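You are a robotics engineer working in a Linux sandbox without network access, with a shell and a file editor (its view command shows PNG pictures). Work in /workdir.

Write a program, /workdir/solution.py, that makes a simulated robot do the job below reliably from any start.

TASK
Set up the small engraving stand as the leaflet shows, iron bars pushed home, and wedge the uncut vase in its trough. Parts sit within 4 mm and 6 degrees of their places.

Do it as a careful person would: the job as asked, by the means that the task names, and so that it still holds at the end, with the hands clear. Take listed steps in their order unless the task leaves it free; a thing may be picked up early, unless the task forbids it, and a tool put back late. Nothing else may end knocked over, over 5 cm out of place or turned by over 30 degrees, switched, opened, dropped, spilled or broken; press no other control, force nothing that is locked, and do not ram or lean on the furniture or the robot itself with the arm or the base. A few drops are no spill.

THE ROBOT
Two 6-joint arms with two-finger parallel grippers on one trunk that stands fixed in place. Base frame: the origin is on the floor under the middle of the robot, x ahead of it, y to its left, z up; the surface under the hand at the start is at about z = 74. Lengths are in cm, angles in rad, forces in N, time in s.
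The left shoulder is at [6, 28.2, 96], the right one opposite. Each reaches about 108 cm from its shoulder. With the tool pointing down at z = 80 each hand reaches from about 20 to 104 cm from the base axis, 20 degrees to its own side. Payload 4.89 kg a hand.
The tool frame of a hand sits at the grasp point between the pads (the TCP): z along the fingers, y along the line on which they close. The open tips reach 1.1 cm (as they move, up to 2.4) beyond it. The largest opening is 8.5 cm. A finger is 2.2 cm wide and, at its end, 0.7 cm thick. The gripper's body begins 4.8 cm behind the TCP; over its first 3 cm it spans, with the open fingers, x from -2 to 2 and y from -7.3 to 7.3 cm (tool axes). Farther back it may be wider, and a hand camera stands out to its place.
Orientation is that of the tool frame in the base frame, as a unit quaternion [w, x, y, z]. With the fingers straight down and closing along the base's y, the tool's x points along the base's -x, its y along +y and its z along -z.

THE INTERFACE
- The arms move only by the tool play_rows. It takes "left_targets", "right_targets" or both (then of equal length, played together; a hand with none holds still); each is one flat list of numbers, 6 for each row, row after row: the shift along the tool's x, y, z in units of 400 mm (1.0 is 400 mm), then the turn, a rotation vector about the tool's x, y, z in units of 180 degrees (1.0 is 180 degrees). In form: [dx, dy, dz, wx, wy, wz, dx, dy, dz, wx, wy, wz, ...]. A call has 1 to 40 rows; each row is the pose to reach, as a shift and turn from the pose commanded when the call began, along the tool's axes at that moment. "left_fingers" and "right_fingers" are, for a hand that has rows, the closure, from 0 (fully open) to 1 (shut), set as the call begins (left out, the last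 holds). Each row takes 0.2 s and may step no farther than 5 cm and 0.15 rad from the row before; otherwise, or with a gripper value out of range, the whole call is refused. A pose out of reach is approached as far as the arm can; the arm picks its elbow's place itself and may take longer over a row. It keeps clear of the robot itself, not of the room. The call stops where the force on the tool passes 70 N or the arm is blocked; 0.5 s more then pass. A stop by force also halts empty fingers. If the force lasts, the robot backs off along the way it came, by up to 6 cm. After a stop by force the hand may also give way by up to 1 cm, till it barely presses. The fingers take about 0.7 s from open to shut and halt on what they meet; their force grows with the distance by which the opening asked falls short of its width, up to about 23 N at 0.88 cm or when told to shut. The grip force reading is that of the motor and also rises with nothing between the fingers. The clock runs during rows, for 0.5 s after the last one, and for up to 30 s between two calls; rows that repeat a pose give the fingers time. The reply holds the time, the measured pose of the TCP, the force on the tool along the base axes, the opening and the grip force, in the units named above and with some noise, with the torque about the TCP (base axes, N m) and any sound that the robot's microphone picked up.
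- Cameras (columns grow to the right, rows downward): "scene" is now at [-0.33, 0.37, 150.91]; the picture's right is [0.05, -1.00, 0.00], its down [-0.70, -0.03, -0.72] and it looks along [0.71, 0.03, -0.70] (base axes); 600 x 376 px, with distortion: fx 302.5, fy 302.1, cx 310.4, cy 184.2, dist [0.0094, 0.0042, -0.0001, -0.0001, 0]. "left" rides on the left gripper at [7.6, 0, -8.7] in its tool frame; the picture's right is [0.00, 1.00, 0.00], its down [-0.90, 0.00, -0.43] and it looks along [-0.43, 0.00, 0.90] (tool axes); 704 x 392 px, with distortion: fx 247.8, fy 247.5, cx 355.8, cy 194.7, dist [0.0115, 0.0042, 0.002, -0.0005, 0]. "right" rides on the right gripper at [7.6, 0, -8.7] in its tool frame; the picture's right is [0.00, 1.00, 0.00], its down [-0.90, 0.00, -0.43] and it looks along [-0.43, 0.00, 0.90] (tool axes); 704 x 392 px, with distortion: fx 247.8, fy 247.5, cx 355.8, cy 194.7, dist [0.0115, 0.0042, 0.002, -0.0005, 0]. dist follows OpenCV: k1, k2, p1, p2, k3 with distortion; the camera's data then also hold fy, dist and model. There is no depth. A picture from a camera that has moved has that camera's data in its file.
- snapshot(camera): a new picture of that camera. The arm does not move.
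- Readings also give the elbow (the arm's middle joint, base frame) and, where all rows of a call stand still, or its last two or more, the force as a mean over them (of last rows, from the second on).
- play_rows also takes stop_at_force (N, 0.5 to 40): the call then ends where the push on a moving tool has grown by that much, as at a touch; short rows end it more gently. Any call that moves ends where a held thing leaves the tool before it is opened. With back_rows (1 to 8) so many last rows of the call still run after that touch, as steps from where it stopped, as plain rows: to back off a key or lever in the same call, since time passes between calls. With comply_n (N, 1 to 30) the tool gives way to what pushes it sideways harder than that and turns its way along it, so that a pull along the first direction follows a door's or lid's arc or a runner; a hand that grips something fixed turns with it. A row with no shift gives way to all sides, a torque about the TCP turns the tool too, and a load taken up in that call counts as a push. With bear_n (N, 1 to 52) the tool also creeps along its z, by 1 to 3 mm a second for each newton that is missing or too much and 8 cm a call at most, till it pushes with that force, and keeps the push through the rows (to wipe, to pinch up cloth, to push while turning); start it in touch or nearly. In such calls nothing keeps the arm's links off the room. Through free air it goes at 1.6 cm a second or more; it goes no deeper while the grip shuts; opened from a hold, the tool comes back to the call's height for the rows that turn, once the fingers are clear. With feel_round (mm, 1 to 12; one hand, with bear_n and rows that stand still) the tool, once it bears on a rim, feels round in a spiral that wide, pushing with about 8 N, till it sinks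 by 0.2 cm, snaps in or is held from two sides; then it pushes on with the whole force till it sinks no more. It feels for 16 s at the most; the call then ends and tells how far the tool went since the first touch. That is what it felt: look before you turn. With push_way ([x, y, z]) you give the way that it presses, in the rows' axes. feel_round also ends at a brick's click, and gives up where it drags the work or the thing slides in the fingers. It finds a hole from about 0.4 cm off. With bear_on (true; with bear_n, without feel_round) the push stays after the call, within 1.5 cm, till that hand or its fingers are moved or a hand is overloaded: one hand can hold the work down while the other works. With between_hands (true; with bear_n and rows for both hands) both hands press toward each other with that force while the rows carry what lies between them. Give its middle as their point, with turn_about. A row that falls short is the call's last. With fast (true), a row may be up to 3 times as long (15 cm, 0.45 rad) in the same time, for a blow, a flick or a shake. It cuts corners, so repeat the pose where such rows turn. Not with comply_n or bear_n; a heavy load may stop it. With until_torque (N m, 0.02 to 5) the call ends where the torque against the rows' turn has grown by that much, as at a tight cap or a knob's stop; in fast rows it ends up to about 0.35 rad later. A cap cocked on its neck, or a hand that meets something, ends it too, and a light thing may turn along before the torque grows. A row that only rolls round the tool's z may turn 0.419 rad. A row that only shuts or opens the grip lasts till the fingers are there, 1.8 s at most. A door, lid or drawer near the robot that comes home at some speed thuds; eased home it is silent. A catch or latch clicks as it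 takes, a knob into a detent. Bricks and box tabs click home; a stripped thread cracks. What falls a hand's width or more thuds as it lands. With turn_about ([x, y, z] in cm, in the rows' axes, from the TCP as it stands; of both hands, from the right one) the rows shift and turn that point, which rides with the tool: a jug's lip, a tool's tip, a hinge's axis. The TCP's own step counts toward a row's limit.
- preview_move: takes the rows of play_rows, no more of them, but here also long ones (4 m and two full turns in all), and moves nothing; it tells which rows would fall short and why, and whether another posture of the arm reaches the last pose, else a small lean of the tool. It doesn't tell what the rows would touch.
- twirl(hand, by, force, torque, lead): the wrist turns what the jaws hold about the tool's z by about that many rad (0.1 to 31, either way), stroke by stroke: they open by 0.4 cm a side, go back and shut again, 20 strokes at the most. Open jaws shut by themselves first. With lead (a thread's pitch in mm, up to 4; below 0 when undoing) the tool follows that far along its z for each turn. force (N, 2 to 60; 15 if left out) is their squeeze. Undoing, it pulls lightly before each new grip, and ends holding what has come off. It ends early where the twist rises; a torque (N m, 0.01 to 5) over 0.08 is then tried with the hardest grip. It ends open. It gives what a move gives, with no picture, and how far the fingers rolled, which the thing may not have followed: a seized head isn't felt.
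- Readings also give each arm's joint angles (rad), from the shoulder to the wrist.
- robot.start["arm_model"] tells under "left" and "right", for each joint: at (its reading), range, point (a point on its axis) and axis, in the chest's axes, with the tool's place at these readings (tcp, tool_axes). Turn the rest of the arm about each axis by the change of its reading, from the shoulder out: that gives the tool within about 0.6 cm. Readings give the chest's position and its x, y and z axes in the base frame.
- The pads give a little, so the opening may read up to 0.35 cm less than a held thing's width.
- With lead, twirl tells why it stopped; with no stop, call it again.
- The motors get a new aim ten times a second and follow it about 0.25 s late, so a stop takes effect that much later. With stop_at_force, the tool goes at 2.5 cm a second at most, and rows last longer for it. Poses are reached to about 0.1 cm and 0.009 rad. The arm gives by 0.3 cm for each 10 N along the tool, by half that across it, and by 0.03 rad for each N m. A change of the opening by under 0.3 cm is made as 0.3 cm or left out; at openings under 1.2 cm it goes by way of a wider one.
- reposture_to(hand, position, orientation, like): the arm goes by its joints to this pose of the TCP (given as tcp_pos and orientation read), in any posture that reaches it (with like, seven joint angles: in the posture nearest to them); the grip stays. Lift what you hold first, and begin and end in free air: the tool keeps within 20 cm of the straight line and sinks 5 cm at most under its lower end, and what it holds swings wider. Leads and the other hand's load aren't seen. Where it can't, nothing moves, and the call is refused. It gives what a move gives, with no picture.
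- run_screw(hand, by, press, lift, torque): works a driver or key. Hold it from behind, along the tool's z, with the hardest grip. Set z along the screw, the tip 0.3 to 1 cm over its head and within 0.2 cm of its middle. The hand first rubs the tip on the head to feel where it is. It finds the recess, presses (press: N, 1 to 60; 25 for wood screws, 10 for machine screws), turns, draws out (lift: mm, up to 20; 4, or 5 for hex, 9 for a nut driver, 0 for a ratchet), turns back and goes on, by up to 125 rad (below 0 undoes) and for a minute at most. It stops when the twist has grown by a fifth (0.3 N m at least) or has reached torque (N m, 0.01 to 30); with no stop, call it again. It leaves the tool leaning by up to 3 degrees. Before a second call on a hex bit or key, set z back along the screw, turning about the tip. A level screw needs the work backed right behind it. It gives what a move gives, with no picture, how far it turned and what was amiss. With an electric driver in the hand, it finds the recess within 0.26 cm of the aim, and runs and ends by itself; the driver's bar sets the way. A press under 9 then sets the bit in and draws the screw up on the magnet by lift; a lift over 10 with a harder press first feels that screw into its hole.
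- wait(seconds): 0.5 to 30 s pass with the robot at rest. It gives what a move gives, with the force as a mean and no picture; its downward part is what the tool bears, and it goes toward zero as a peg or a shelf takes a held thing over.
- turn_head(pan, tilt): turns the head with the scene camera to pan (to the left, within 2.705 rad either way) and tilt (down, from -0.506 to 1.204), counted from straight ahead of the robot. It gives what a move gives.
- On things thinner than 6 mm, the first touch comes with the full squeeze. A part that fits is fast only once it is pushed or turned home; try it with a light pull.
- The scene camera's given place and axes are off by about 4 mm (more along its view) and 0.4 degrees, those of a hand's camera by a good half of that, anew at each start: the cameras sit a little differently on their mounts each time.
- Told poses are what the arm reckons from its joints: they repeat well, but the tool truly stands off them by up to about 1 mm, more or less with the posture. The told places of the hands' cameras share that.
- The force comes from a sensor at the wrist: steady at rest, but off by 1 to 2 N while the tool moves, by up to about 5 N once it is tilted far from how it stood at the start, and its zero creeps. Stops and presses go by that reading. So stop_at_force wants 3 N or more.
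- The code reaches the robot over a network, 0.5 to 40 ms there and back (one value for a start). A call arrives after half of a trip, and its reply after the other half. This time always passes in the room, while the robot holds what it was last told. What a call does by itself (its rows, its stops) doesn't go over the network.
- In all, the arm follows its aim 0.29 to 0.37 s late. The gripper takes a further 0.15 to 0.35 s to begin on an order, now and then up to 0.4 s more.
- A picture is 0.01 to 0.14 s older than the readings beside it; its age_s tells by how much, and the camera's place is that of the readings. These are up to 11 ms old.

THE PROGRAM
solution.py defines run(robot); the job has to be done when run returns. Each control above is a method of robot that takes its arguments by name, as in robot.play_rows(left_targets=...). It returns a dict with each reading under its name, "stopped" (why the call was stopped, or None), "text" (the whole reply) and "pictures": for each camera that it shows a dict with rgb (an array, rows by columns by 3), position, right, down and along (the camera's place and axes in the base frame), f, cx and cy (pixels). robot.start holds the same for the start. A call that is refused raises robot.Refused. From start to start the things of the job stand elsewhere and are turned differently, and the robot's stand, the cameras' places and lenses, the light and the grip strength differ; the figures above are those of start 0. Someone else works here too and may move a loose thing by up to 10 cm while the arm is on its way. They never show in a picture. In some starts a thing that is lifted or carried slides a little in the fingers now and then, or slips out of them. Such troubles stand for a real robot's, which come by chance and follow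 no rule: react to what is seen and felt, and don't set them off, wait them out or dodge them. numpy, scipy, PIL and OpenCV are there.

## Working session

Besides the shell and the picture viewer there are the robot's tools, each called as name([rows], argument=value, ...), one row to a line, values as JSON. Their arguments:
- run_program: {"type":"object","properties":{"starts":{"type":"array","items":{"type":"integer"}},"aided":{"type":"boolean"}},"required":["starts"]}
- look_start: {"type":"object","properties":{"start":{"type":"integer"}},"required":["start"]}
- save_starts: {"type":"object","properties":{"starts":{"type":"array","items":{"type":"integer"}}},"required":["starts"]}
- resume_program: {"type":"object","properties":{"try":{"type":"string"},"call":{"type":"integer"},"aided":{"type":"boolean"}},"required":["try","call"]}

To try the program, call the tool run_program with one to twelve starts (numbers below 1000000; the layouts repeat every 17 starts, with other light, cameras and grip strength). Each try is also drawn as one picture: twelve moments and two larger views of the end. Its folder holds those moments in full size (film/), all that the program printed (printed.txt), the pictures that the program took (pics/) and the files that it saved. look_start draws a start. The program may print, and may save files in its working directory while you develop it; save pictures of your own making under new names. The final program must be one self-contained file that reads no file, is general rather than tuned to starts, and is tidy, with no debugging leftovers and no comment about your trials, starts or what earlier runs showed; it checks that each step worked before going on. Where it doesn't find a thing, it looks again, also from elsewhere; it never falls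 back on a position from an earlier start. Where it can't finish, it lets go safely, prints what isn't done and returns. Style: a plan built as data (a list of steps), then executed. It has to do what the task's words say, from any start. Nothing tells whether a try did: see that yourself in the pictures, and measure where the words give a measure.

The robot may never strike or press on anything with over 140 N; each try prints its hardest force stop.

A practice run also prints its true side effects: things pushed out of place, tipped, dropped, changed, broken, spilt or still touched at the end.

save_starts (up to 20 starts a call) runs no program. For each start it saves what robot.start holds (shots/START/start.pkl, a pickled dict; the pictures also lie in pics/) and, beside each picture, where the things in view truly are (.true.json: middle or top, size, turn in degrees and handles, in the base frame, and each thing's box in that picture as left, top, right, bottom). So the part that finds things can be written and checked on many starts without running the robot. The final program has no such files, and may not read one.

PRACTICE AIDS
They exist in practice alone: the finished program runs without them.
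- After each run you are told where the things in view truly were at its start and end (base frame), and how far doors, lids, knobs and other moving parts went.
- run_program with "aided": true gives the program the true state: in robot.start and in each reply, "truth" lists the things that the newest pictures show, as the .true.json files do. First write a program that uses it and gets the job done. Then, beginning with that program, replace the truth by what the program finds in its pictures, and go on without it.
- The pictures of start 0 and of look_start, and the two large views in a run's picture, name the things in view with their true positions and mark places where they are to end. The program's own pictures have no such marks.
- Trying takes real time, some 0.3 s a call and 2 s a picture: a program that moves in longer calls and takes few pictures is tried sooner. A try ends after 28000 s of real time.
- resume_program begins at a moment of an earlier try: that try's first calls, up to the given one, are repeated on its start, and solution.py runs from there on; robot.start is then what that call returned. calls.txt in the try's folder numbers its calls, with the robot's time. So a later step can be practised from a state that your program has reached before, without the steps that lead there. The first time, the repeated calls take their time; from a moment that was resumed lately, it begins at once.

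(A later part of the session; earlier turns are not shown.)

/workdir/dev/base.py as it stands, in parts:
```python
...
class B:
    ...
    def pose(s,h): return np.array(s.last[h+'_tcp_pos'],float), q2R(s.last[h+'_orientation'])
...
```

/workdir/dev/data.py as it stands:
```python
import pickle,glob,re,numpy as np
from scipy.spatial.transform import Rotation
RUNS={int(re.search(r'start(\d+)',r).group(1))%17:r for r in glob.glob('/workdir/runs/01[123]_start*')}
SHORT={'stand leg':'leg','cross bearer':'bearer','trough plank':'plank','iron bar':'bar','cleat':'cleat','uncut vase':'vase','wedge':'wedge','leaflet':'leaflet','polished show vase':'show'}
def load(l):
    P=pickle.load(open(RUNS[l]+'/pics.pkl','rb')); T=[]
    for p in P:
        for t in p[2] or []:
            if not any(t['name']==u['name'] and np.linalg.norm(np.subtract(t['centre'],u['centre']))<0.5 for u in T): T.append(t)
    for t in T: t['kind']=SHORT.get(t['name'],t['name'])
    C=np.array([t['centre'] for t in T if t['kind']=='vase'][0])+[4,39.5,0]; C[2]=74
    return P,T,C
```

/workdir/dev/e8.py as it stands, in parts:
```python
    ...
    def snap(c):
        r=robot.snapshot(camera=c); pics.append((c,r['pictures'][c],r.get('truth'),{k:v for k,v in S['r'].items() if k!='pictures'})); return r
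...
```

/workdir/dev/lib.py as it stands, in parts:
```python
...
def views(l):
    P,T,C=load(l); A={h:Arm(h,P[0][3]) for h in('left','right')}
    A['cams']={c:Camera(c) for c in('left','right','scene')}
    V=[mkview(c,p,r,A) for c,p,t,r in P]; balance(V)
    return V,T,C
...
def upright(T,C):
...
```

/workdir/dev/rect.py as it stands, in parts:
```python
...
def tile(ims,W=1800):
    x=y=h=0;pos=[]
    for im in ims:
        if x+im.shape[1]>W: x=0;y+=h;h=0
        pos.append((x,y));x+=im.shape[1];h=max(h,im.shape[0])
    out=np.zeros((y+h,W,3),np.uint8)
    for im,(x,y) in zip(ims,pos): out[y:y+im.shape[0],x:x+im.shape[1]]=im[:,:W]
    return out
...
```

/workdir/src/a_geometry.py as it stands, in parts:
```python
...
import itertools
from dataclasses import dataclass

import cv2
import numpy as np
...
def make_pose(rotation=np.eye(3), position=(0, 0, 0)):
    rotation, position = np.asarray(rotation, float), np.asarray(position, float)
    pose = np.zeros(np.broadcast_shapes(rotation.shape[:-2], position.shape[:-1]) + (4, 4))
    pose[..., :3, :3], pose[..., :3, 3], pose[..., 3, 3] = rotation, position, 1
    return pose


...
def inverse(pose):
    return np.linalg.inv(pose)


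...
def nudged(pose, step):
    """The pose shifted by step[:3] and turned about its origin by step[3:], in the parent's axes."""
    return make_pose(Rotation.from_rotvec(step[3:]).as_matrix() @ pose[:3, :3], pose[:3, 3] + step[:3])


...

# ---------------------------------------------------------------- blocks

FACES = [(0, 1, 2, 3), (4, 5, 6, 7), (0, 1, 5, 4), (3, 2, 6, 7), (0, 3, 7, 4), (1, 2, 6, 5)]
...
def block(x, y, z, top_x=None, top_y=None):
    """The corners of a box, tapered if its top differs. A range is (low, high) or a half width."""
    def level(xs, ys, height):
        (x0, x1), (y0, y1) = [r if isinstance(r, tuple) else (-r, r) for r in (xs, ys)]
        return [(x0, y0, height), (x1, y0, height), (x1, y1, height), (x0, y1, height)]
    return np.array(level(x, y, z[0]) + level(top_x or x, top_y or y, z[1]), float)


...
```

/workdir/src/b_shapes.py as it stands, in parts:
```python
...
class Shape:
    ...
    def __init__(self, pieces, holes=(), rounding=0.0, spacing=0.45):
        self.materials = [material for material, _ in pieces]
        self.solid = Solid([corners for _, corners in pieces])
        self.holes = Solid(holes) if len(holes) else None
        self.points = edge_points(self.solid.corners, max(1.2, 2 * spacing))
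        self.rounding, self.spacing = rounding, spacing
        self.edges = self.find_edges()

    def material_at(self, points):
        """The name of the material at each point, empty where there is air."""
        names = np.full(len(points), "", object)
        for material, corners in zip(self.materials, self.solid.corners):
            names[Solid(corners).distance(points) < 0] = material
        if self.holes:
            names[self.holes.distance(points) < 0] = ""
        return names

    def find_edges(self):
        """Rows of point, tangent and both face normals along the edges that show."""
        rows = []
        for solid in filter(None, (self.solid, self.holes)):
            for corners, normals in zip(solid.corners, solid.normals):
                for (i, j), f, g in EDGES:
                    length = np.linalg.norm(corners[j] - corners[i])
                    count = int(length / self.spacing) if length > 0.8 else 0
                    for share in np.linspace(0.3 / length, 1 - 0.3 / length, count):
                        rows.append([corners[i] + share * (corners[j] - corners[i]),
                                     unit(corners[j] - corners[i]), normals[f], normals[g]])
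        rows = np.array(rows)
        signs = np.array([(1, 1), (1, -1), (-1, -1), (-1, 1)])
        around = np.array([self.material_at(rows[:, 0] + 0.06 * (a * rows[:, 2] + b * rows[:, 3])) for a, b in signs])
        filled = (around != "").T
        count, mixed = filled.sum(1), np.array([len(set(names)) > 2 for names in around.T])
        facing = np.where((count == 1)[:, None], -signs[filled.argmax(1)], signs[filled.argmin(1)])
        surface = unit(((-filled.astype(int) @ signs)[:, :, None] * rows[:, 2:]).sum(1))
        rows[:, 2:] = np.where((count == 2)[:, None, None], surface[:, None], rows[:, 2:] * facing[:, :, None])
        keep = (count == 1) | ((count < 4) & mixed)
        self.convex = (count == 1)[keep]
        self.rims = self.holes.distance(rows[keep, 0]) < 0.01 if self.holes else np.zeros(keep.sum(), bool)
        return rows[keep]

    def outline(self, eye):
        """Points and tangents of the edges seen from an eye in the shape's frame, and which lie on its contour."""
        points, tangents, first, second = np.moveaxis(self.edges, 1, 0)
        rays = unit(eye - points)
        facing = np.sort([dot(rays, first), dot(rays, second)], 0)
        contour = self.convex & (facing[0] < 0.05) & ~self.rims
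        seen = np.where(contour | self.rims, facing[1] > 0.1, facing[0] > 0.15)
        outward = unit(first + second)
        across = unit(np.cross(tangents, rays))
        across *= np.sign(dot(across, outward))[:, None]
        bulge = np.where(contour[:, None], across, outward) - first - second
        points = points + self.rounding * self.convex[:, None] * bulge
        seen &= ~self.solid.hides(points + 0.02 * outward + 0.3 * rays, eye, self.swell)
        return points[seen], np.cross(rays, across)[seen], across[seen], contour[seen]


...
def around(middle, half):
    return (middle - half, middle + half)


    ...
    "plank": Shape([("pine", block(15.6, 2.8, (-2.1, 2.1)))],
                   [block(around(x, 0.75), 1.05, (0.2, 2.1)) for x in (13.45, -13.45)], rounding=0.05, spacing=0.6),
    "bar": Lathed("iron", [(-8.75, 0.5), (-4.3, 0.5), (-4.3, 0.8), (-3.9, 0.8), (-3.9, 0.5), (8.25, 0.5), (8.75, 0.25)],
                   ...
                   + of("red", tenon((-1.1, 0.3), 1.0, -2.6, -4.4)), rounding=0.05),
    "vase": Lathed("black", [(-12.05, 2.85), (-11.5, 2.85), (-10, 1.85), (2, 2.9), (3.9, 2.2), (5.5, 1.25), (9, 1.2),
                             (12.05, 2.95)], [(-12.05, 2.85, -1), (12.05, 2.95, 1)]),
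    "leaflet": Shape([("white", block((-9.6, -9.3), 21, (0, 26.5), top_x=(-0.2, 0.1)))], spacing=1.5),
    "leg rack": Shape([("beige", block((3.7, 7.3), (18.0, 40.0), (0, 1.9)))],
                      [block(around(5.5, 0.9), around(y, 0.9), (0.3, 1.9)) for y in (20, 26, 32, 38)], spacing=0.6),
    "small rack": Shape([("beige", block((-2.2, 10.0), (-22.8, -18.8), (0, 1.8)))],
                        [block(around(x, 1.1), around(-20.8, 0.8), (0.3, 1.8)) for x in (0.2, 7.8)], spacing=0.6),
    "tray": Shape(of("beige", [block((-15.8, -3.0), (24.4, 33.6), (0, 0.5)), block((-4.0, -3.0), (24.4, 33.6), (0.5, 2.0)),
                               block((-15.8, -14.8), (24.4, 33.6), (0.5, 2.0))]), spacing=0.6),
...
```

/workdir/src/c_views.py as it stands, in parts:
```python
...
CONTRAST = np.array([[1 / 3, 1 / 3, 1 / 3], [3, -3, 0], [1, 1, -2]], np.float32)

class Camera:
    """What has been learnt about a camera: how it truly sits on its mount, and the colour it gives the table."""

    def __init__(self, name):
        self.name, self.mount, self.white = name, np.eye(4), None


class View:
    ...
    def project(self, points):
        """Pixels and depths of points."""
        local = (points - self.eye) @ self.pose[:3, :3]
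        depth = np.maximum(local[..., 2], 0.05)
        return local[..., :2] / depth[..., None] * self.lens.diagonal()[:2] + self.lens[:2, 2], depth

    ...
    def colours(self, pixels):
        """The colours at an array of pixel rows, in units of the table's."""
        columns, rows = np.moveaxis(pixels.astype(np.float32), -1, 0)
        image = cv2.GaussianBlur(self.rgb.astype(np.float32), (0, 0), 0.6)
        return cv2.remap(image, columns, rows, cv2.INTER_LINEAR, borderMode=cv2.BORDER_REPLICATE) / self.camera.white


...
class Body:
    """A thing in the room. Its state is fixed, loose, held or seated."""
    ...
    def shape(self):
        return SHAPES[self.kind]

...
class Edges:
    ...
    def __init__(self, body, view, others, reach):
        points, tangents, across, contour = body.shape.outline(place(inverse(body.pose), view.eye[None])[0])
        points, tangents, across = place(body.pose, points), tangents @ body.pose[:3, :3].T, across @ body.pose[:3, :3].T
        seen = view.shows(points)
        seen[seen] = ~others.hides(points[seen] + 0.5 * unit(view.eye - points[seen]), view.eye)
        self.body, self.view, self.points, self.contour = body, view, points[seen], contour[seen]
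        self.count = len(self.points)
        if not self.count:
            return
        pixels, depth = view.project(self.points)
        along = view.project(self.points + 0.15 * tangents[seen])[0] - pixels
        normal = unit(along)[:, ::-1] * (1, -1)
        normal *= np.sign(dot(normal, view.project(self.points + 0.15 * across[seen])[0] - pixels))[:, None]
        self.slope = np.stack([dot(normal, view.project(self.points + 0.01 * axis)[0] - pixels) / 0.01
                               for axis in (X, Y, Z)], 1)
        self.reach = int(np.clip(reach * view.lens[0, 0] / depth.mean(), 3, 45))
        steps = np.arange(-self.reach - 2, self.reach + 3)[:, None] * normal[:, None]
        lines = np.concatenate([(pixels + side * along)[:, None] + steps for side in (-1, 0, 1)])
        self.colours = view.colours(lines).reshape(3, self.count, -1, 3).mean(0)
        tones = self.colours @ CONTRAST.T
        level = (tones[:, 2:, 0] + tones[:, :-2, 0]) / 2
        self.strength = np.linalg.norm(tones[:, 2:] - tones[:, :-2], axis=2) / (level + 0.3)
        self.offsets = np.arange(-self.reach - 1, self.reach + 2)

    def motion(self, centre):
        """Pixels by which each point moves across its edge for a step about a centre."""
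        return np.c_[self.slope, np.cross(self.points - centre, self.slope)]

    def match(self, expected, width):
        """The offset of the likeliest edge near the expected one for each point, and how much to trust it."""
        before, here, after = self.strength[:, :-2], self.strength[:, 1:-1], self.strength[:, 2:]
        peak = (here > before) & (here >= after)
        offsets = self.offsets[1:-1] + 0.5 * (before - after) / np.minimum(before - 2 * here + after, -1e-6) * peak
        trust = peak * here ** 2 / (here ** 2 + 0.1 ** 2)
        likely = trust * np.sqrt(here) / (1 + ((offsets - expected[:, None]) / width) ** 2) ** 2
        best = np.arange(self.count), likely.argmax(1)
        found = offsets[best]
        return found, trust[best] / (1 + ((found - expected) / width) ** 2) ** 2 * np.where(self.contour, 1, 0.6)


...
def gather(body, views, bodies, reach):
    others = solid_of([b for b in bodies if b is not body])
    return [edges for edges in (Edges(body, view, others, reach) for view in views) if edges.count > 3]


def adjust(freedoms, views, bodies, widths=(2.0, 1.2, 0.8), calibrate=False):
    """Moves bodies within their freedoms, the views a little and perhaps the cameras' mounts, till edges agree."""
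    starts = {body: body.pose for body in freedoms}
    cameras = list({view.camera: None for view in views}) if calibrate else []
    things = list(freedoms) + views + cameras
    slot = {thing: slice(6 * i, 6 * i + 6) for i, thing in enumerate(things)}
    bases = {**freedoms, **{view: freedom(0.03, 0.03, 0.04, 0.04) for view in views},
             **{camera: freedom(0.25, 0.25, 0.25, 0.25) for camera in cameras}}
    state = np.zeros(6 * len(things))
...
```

View /workdir/pics/a.png

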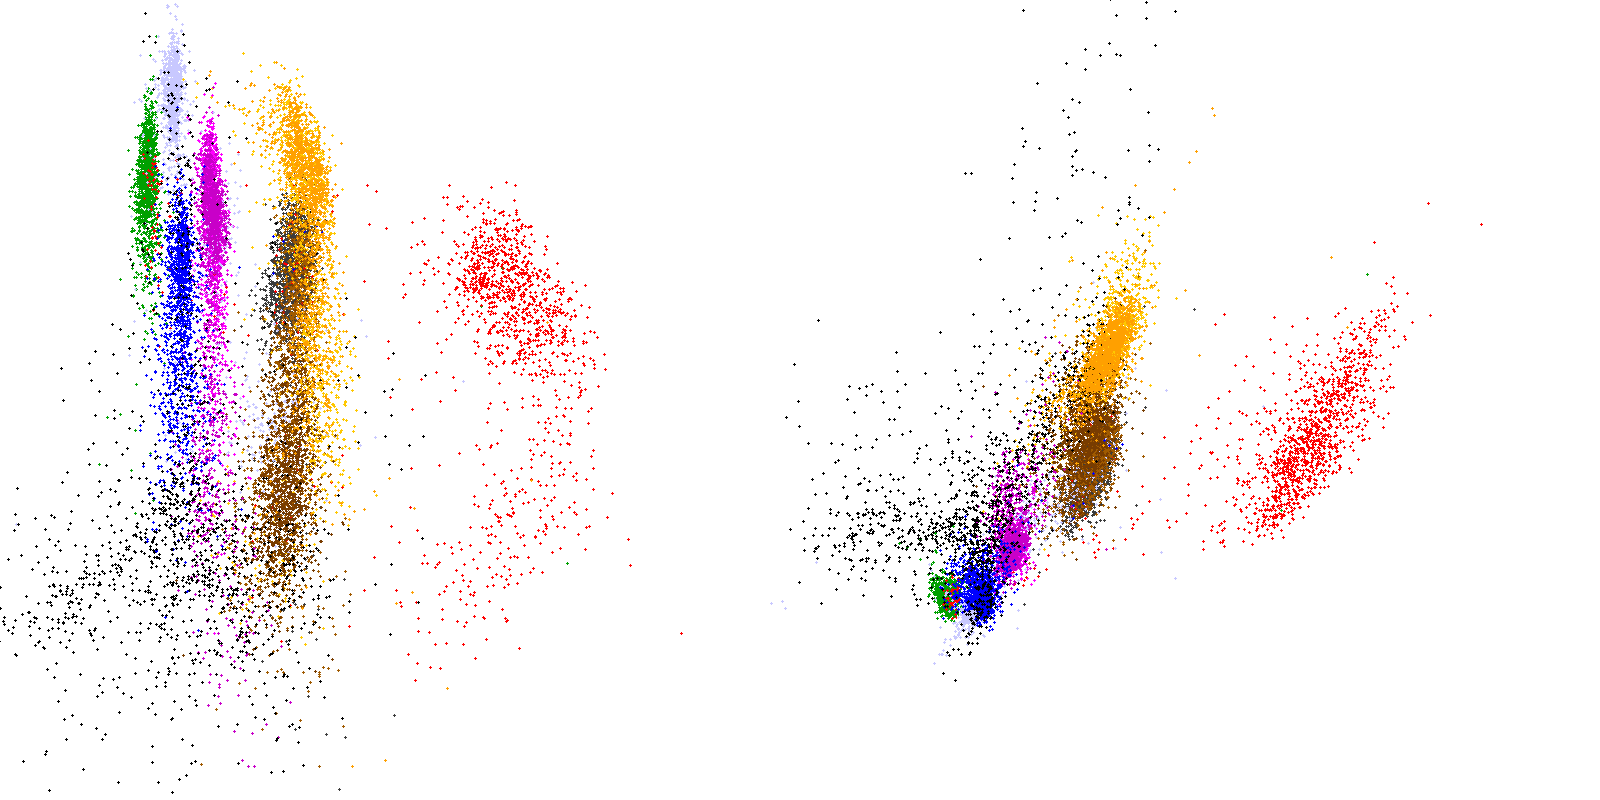

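```bash
cd /workdir && python3 - <<'E'
s=open('src/b_shapes.py').read()
s=s.replace('block((3.7, 7.3), (18.0, 40.0), (0, 1.9))','block((3.7, 7.3), (17.8, 40.2), (0, 1.95))').replace('(0.3, 1.9)) for y in (20, 26, 32, 38)','(0.3, 1.95)) for y in (20, 26, 32, 38)')
s=s.replace('block((-2.2, 10.0), (-22.8, -18.8), (0, 1.8))','block((-2.2, 10.2), (-22.9, -18.9), (0, 2.15))').replace('around(-20.8, 0.8), (0.3, 1.8)','around(-20.95, 0.8), (0.3, 2.15)')
s=s.replace("(24.4, 33.6)","(24.3, 33.7)").replace("(0.5, 2.0)","(0.5, 1.8)")
s=s.replace("around(x, 0.75), 1.05, (0.2, 2.1)) for x in (13.45, -13.45)","around(x, 0.75), 1.05, (0.2, 2.1)) for x in (13.5, -13.5)")
s=s.replace("[(-12.05, 2.85), (-11.5, 2.85), (-10, 1.85), (2, 2.9), (3.9, 2.2), (5.5, 1.25), (9, 1.2),\n                             (12.05, 2.95)], [(-12.05, 2.85, -1), (12.05, 2.95, 1)]","[(-12.05, 2.8), (-11.5, 2.8), (-10, 1.8), (2, 2.87), (3.9, 2.15), (5.5, 1.25), (9, 1.2),\n                             (12.05, 2.9)], [(-12.05, 2.8, -1), (12.05, 2.85, 1)]")
s=s.replace("self.rims = self.holes","self.sunk = self.holes").replace("~self.rims","~self.sunk").replace("contour | self.rims","contour | self.sunk")
s=s.replace('''    def material_at(self, points):''','''    def template(self, spacing):
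        """Points spread through the inside, their materials, and points in the air just around it."""
        low, high = self.solid.low.min(0), self.solid.high.max(0)
        points = np.random.default_rng(0).uniform(low - 1.2, high + 1.2, (30000, 3))
        distance = self.solid.distance(points)
        inside, outside = spread(points[distance < -0.2], 100), spread(points[(distance > 0.5) & (distance < 1)], 100)
        return inside, self.material_at(inside, cut=False), outside

    def material_at(self, points, cut=True):''').replace("        if self.holes:\n            names[","        if self.holes and cut:\n            names[").replace("def template(self, spacing)","def template(self)")
open('src/b_shapes.py','w').write(s)

s=open('src/a_geometry.py').read()
s=s.replace('''# ---------------------------------------------------------------- blocks
''','''def spread(points, count):
    """Some of the points, each as far as can be from those before it."""
    distance, chosen = np.linalg.norm(points - points.mean(0), axis=1), []
    for _ in range(count):
        chosen.append(points[distance.argmax()])
        distance = np.minimum(distance if len(chosen) > 1 else np.inf, np.linalg.norm(points - chosen[-1], axis=1))
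    return np.array(chosen)


def climb(score, size, rounds=5, count=400):
    """Random search for the best step, in units of its expected size; score takes a stack of steps."""
    rng, best = np.random.default_rng(0), np.zeros((1, size))
    for width in 0.55 ** np.arange(rounds):
        steps = np.r_[best, best[rng.integers(len(best), size=count)] + width * rng.normal(size=(count, size))]
        scores = score(steps)
        best = steps[np.argsort(-scores)[:5]]
    return best[0], scores.max()


# ---------------------------------------------------------------- blocks
''')
s=s.replace('''    return make_pose(Rotation.from_rotvec(step[3:]).as_matrix() @ pose[:3, :3], pose[:3, 3] + step[:3])''','''    return make_pose(Rotation.from_rotvec(step[..., 3:]).as_matrix() @ pose[:3, :3], pose[:3, 3] + step[..., :3])''')
open('src/a_geometry.py','w').write(s)

s=open('src/c_views.py').read()
s=s.replace('''

class Camera:''','''
# Mean and spread of log brightness, log red/green and log green/blue, all relative to the table.
MATERIALS = {
    "table": ((0.0, 0.0, 0.0), (0.3, 0.011, 0.016)),
    "white": ((0.38, 0.028, -0.015), (0.14, 0.014, 0.028)),
    "beige": ((-0.25, 0.078, 0.055), (0.4, 0.014, 0.024)),
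    "iron": ((-0.45, 0.038, 0.005), (0.28, 0.013, 0.02)),
    "walnut": ((-0.6, 0.175, 0.15), (0.38, 0.024, 0.036)),
    "pine": ((-0.05, 0.2, 0.25), (0.3, 0.025, 0.035)),
    "red": ((-0.45, 0.44, 0.15), (0.35, 0.07, 0.07)),
    "black": ((-1.25, 0.03, 0.08), (0.25, 0.06, 0.07)),
}
MATERIAL = {name: index for index, name in enumerate(MATERIALS)}
OTHER_COLOURS = 0.3


def materials_of(colours):
    """The chance of each material for colours given in units of the table's."""
    red, green, blue = np.moveaxis(np.log(colours + 0.1), -1, 0)
    features = (red + green + blue) / 3, red - green, green - blue
    odds = []
    for means, spreads in MATERIALS.values():
        distance = sum(((f - mean) / spread) ** 2 for f, mean, spread in zip(features, means, spreads))
        odds.append(((1 + distance / 7) ** 5 * float(16 * np.prod(spreads))) ** -1)
    odds = np.stack(odds, -1)
    return odds / (odds.sum(-1, keepdims=True) + OTHER_COLOURS)


class Camera:''')
s=s.replace('''        image = cv2.GaussianBlur(self.rgb.astype(np.float32), (0, 0), 0.6)
        return cv2.remap(image, columns, rows, cv2.INTER_LINEAR, borderMode=cv2.BORDER_REPLICATE) / self.camera.white
''','''        return cv2.remap(self.smooth, columns, rows, cv2.INTER_LINEAR, borderMode=cv2.BORDER_REPLICATE)

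    @cached_property
    def smooth(self):
        return cv2.GaussianBlur(self.rgb / self.camera.white, (0, 0), 0.7)

    @cached_property
    def chances(self):
        return materials_of(self.smooth).astype(np.float16)

    def render(self, bodies):
        """The depth of the nearest of the bodies at each pixel, and its material."""
        depth, material = np.full(self.size[::-1], 1e3, np.float32), np.zeros(self.size[::-1], np.uint8)
        for body in bodies:
            solid, local = body.shape.solid, inverse(body.pose) @ self.pose
            pixels, depths = self.project(body.corners)
            for i, name in enumerate(body.shape.materials):
                (left, top), (right, bottom) = np.clip([pixels[i].min(0), pixels[i].max(0) + 1], 0, self.size).astype(int)
                if left < right and top < bottom and depths[i].max() > 1:
                    planes = (solid.normals[i] @ local[:3, :3] @ np.linalg.inv(self.lens)).astype(np.float32)[..., None, None]
                    rows, columns = np.ogrid[top:bottom, left:right]
                    slopes = planes[:, 0] * columns.astype(np.float32) + (planes[:, 1] * rows.astype(np.float32) + planes[:, 2])
                    meets = (solid.offsets[i] - solid.normals[i] @ local[:3, 3]).astype(np.float32)[:, None, None] / (slopes + 1e-9)
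                    enter, leave = np.where(slopes < 0, meets, 0).max(0), np.where(slopes < 0, 1e3, meets).min(0)
                    window = np.s_[top:bottom, left:right]
                    hit = (enter < leave) & (enter < depth[window] + 0.01)
                    depth[window][hit], material[window][hit] = enter[hit], MATERIAL[name]
        return depth, material
''')
s=s.replace('''        self.colours = view.colours(lines).reshape(3, self.count, -1, 3).mean(0)
        tones = self.colours @ CONTRAST.T
''','''        colours = view.colours(lines).reshape(3, self.count, -1, 3).mean(0)
        tones = colours @ CONTRAST.T
''')
s=s.replace('''        self.offsets = np.arange(-self.reach - 1, self.reach + 2)
''','''        self.offsets = np.arange(-self.reach - 1, self.reach + 2)
        own = materials_of(colours)[..., [MATERIAL[name] for name in set(body.shape.materials)]].sum(2)
        own = np.pad(ndimage.uniform_filter1d(own, 2, axis=1), ((0, 0), (1, 2)), "edge")
        inner, outer = own[:, :-5], own[:, 5:]
        self.fitting = np.where(self.contour[:, None], 0.1 + inner * (0.9 - 0.5 * outer), 0.1 + 0.4 * np.minimum(inner, outer))
''')
s=s.replace('''        trust = peak * here ** 2 / (here ** 2 + 0.1 ** 2)
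''','''        trust = peak * self.fitting[:, 1:-1] * here ** 2 / (here ** 2 + 0.1 ** 2)
''').replace(''' ** 2 * np.where(self.contour, 1, 0.6)
''',''' ** 2

    def score(self, shifts):
        """How well the outline lies on edges of the picture, for a stack of shifts of its points."""
        merit = self.fitting * self.strength / (self.strength + 0.25)
        merit = np.pad(merit, ((0, 0), (1, 1)), constant_values=0.3 * merit.mean())
        index = np.clip(np.round(shifts).astype(int) + self.reach + 2, 0, merit.shape[1] - 1)
        return merit[np.arange(self.count), index].sum(-1)
''')
s=s.replace('''def adjust(''','''def snap(body, basis, views, bodies):
    """Moves a body within its freedom to where its outline best meets the edges, however far they lie."""
    reach = 2 * (np.abs(basis[:3]).sum(1).max() + 0.5 * body.shape.radius * np.abs(basis[3:]).sum(1).max())
    found = gather(body, views, bodies, reach)
    if found:
        motions, count = [edges.motion(body.position) @ basis for edges in found], sum(edges.count for edges in found)
        step, _ = climb(lambda steps: sum(edges.score(steps @ motion.T) for edges, motion in zip(found, motions))
                        / count - 0.003 * (steps ** 2).sum(1), basis.shape[1])
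        body.pose = nudged(body.pose, basis @ step)


def adjust(''')
s+='''

def agreement(body, views, bodies):
    """The share of the body's visible outline that lies on fitting edges, and how many points that outline has."""
    found = gather(body, views, bodies, 0.3)
    trust = sum(edges.match(np.zeros(edges.count), 1.5)[1].sum() for edges in found)
    count = sum(edges.count for edges in found)
    return trust / max(count, 1), count
'''
open('src/c_views.py','w').write(s)
s=open('src/a_geometry.py').read()
s=s.replace("from dataclasses import dataclass\n","from dataclasses import dataclass\nfrom functools import cached_property\n")
open('src/a_geometry.py','w').write(s)
s=open('src/b_shapes.py').read()
s=s.replace("    def template(self):","    @cached_property\n    def template(self):").replace("        self.rounding, self.spacing = rounding, spacing\n","        self.rounding, self.spacing = rounding, spacing\n        self.radius = np.linalg.norm(self.points - self.points.mean(0), axis=1).max()\n")
open('src/b_shapes.py','w').write(s)
E
cat > /tmp/t.py <<'E'
exec(open('dev/lib.py').read())
PAL=np.array([(150,170,150),(255,255,255),(200,0,200),(255,80,0),(0,60,130),(0,200,255),(0,0,255),(0,0,0)],np.float32)
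ims=[]
for l,i in((11,3),(9,2),(6,3),(4,8),(11,12),(3,3)):
    V,T,C=views(l); v=V[4:][i]; t=time.time(); c=v.chances.astype(np.float32); t1=time.time(); d,m=v.render([Body(k,p) for k,p in upright(T,C)]); print(t1-t,time.time()-t1)
    im=(c@PAL+(1-c.sum(2))[...,None]*np.float32([0,255,0])).astype(np.uint8); im[~v.clear]//=3
    ims+=[v.rgb[::-1,::-1,::-1][60:330,50:650],im[::-1,::-1][60:330,50:650],PAL[m].astype(np.uint8)[::-1,::-1][60:330,50:650]]
cv2.imwrite('pics/a.png',tile(ims))
E
python3 /tmp/t.py
```

```text
0.14916229248046875 0.00962209701538086
0.1271049976348877 0.009164571762084961
0.13176822662353516 0.011749029159545898
0.15497946739196777 0.008199691772460938
0.12199783325195312 0.007100105285644531
0.12961292266845703 0.01072549819946289
```

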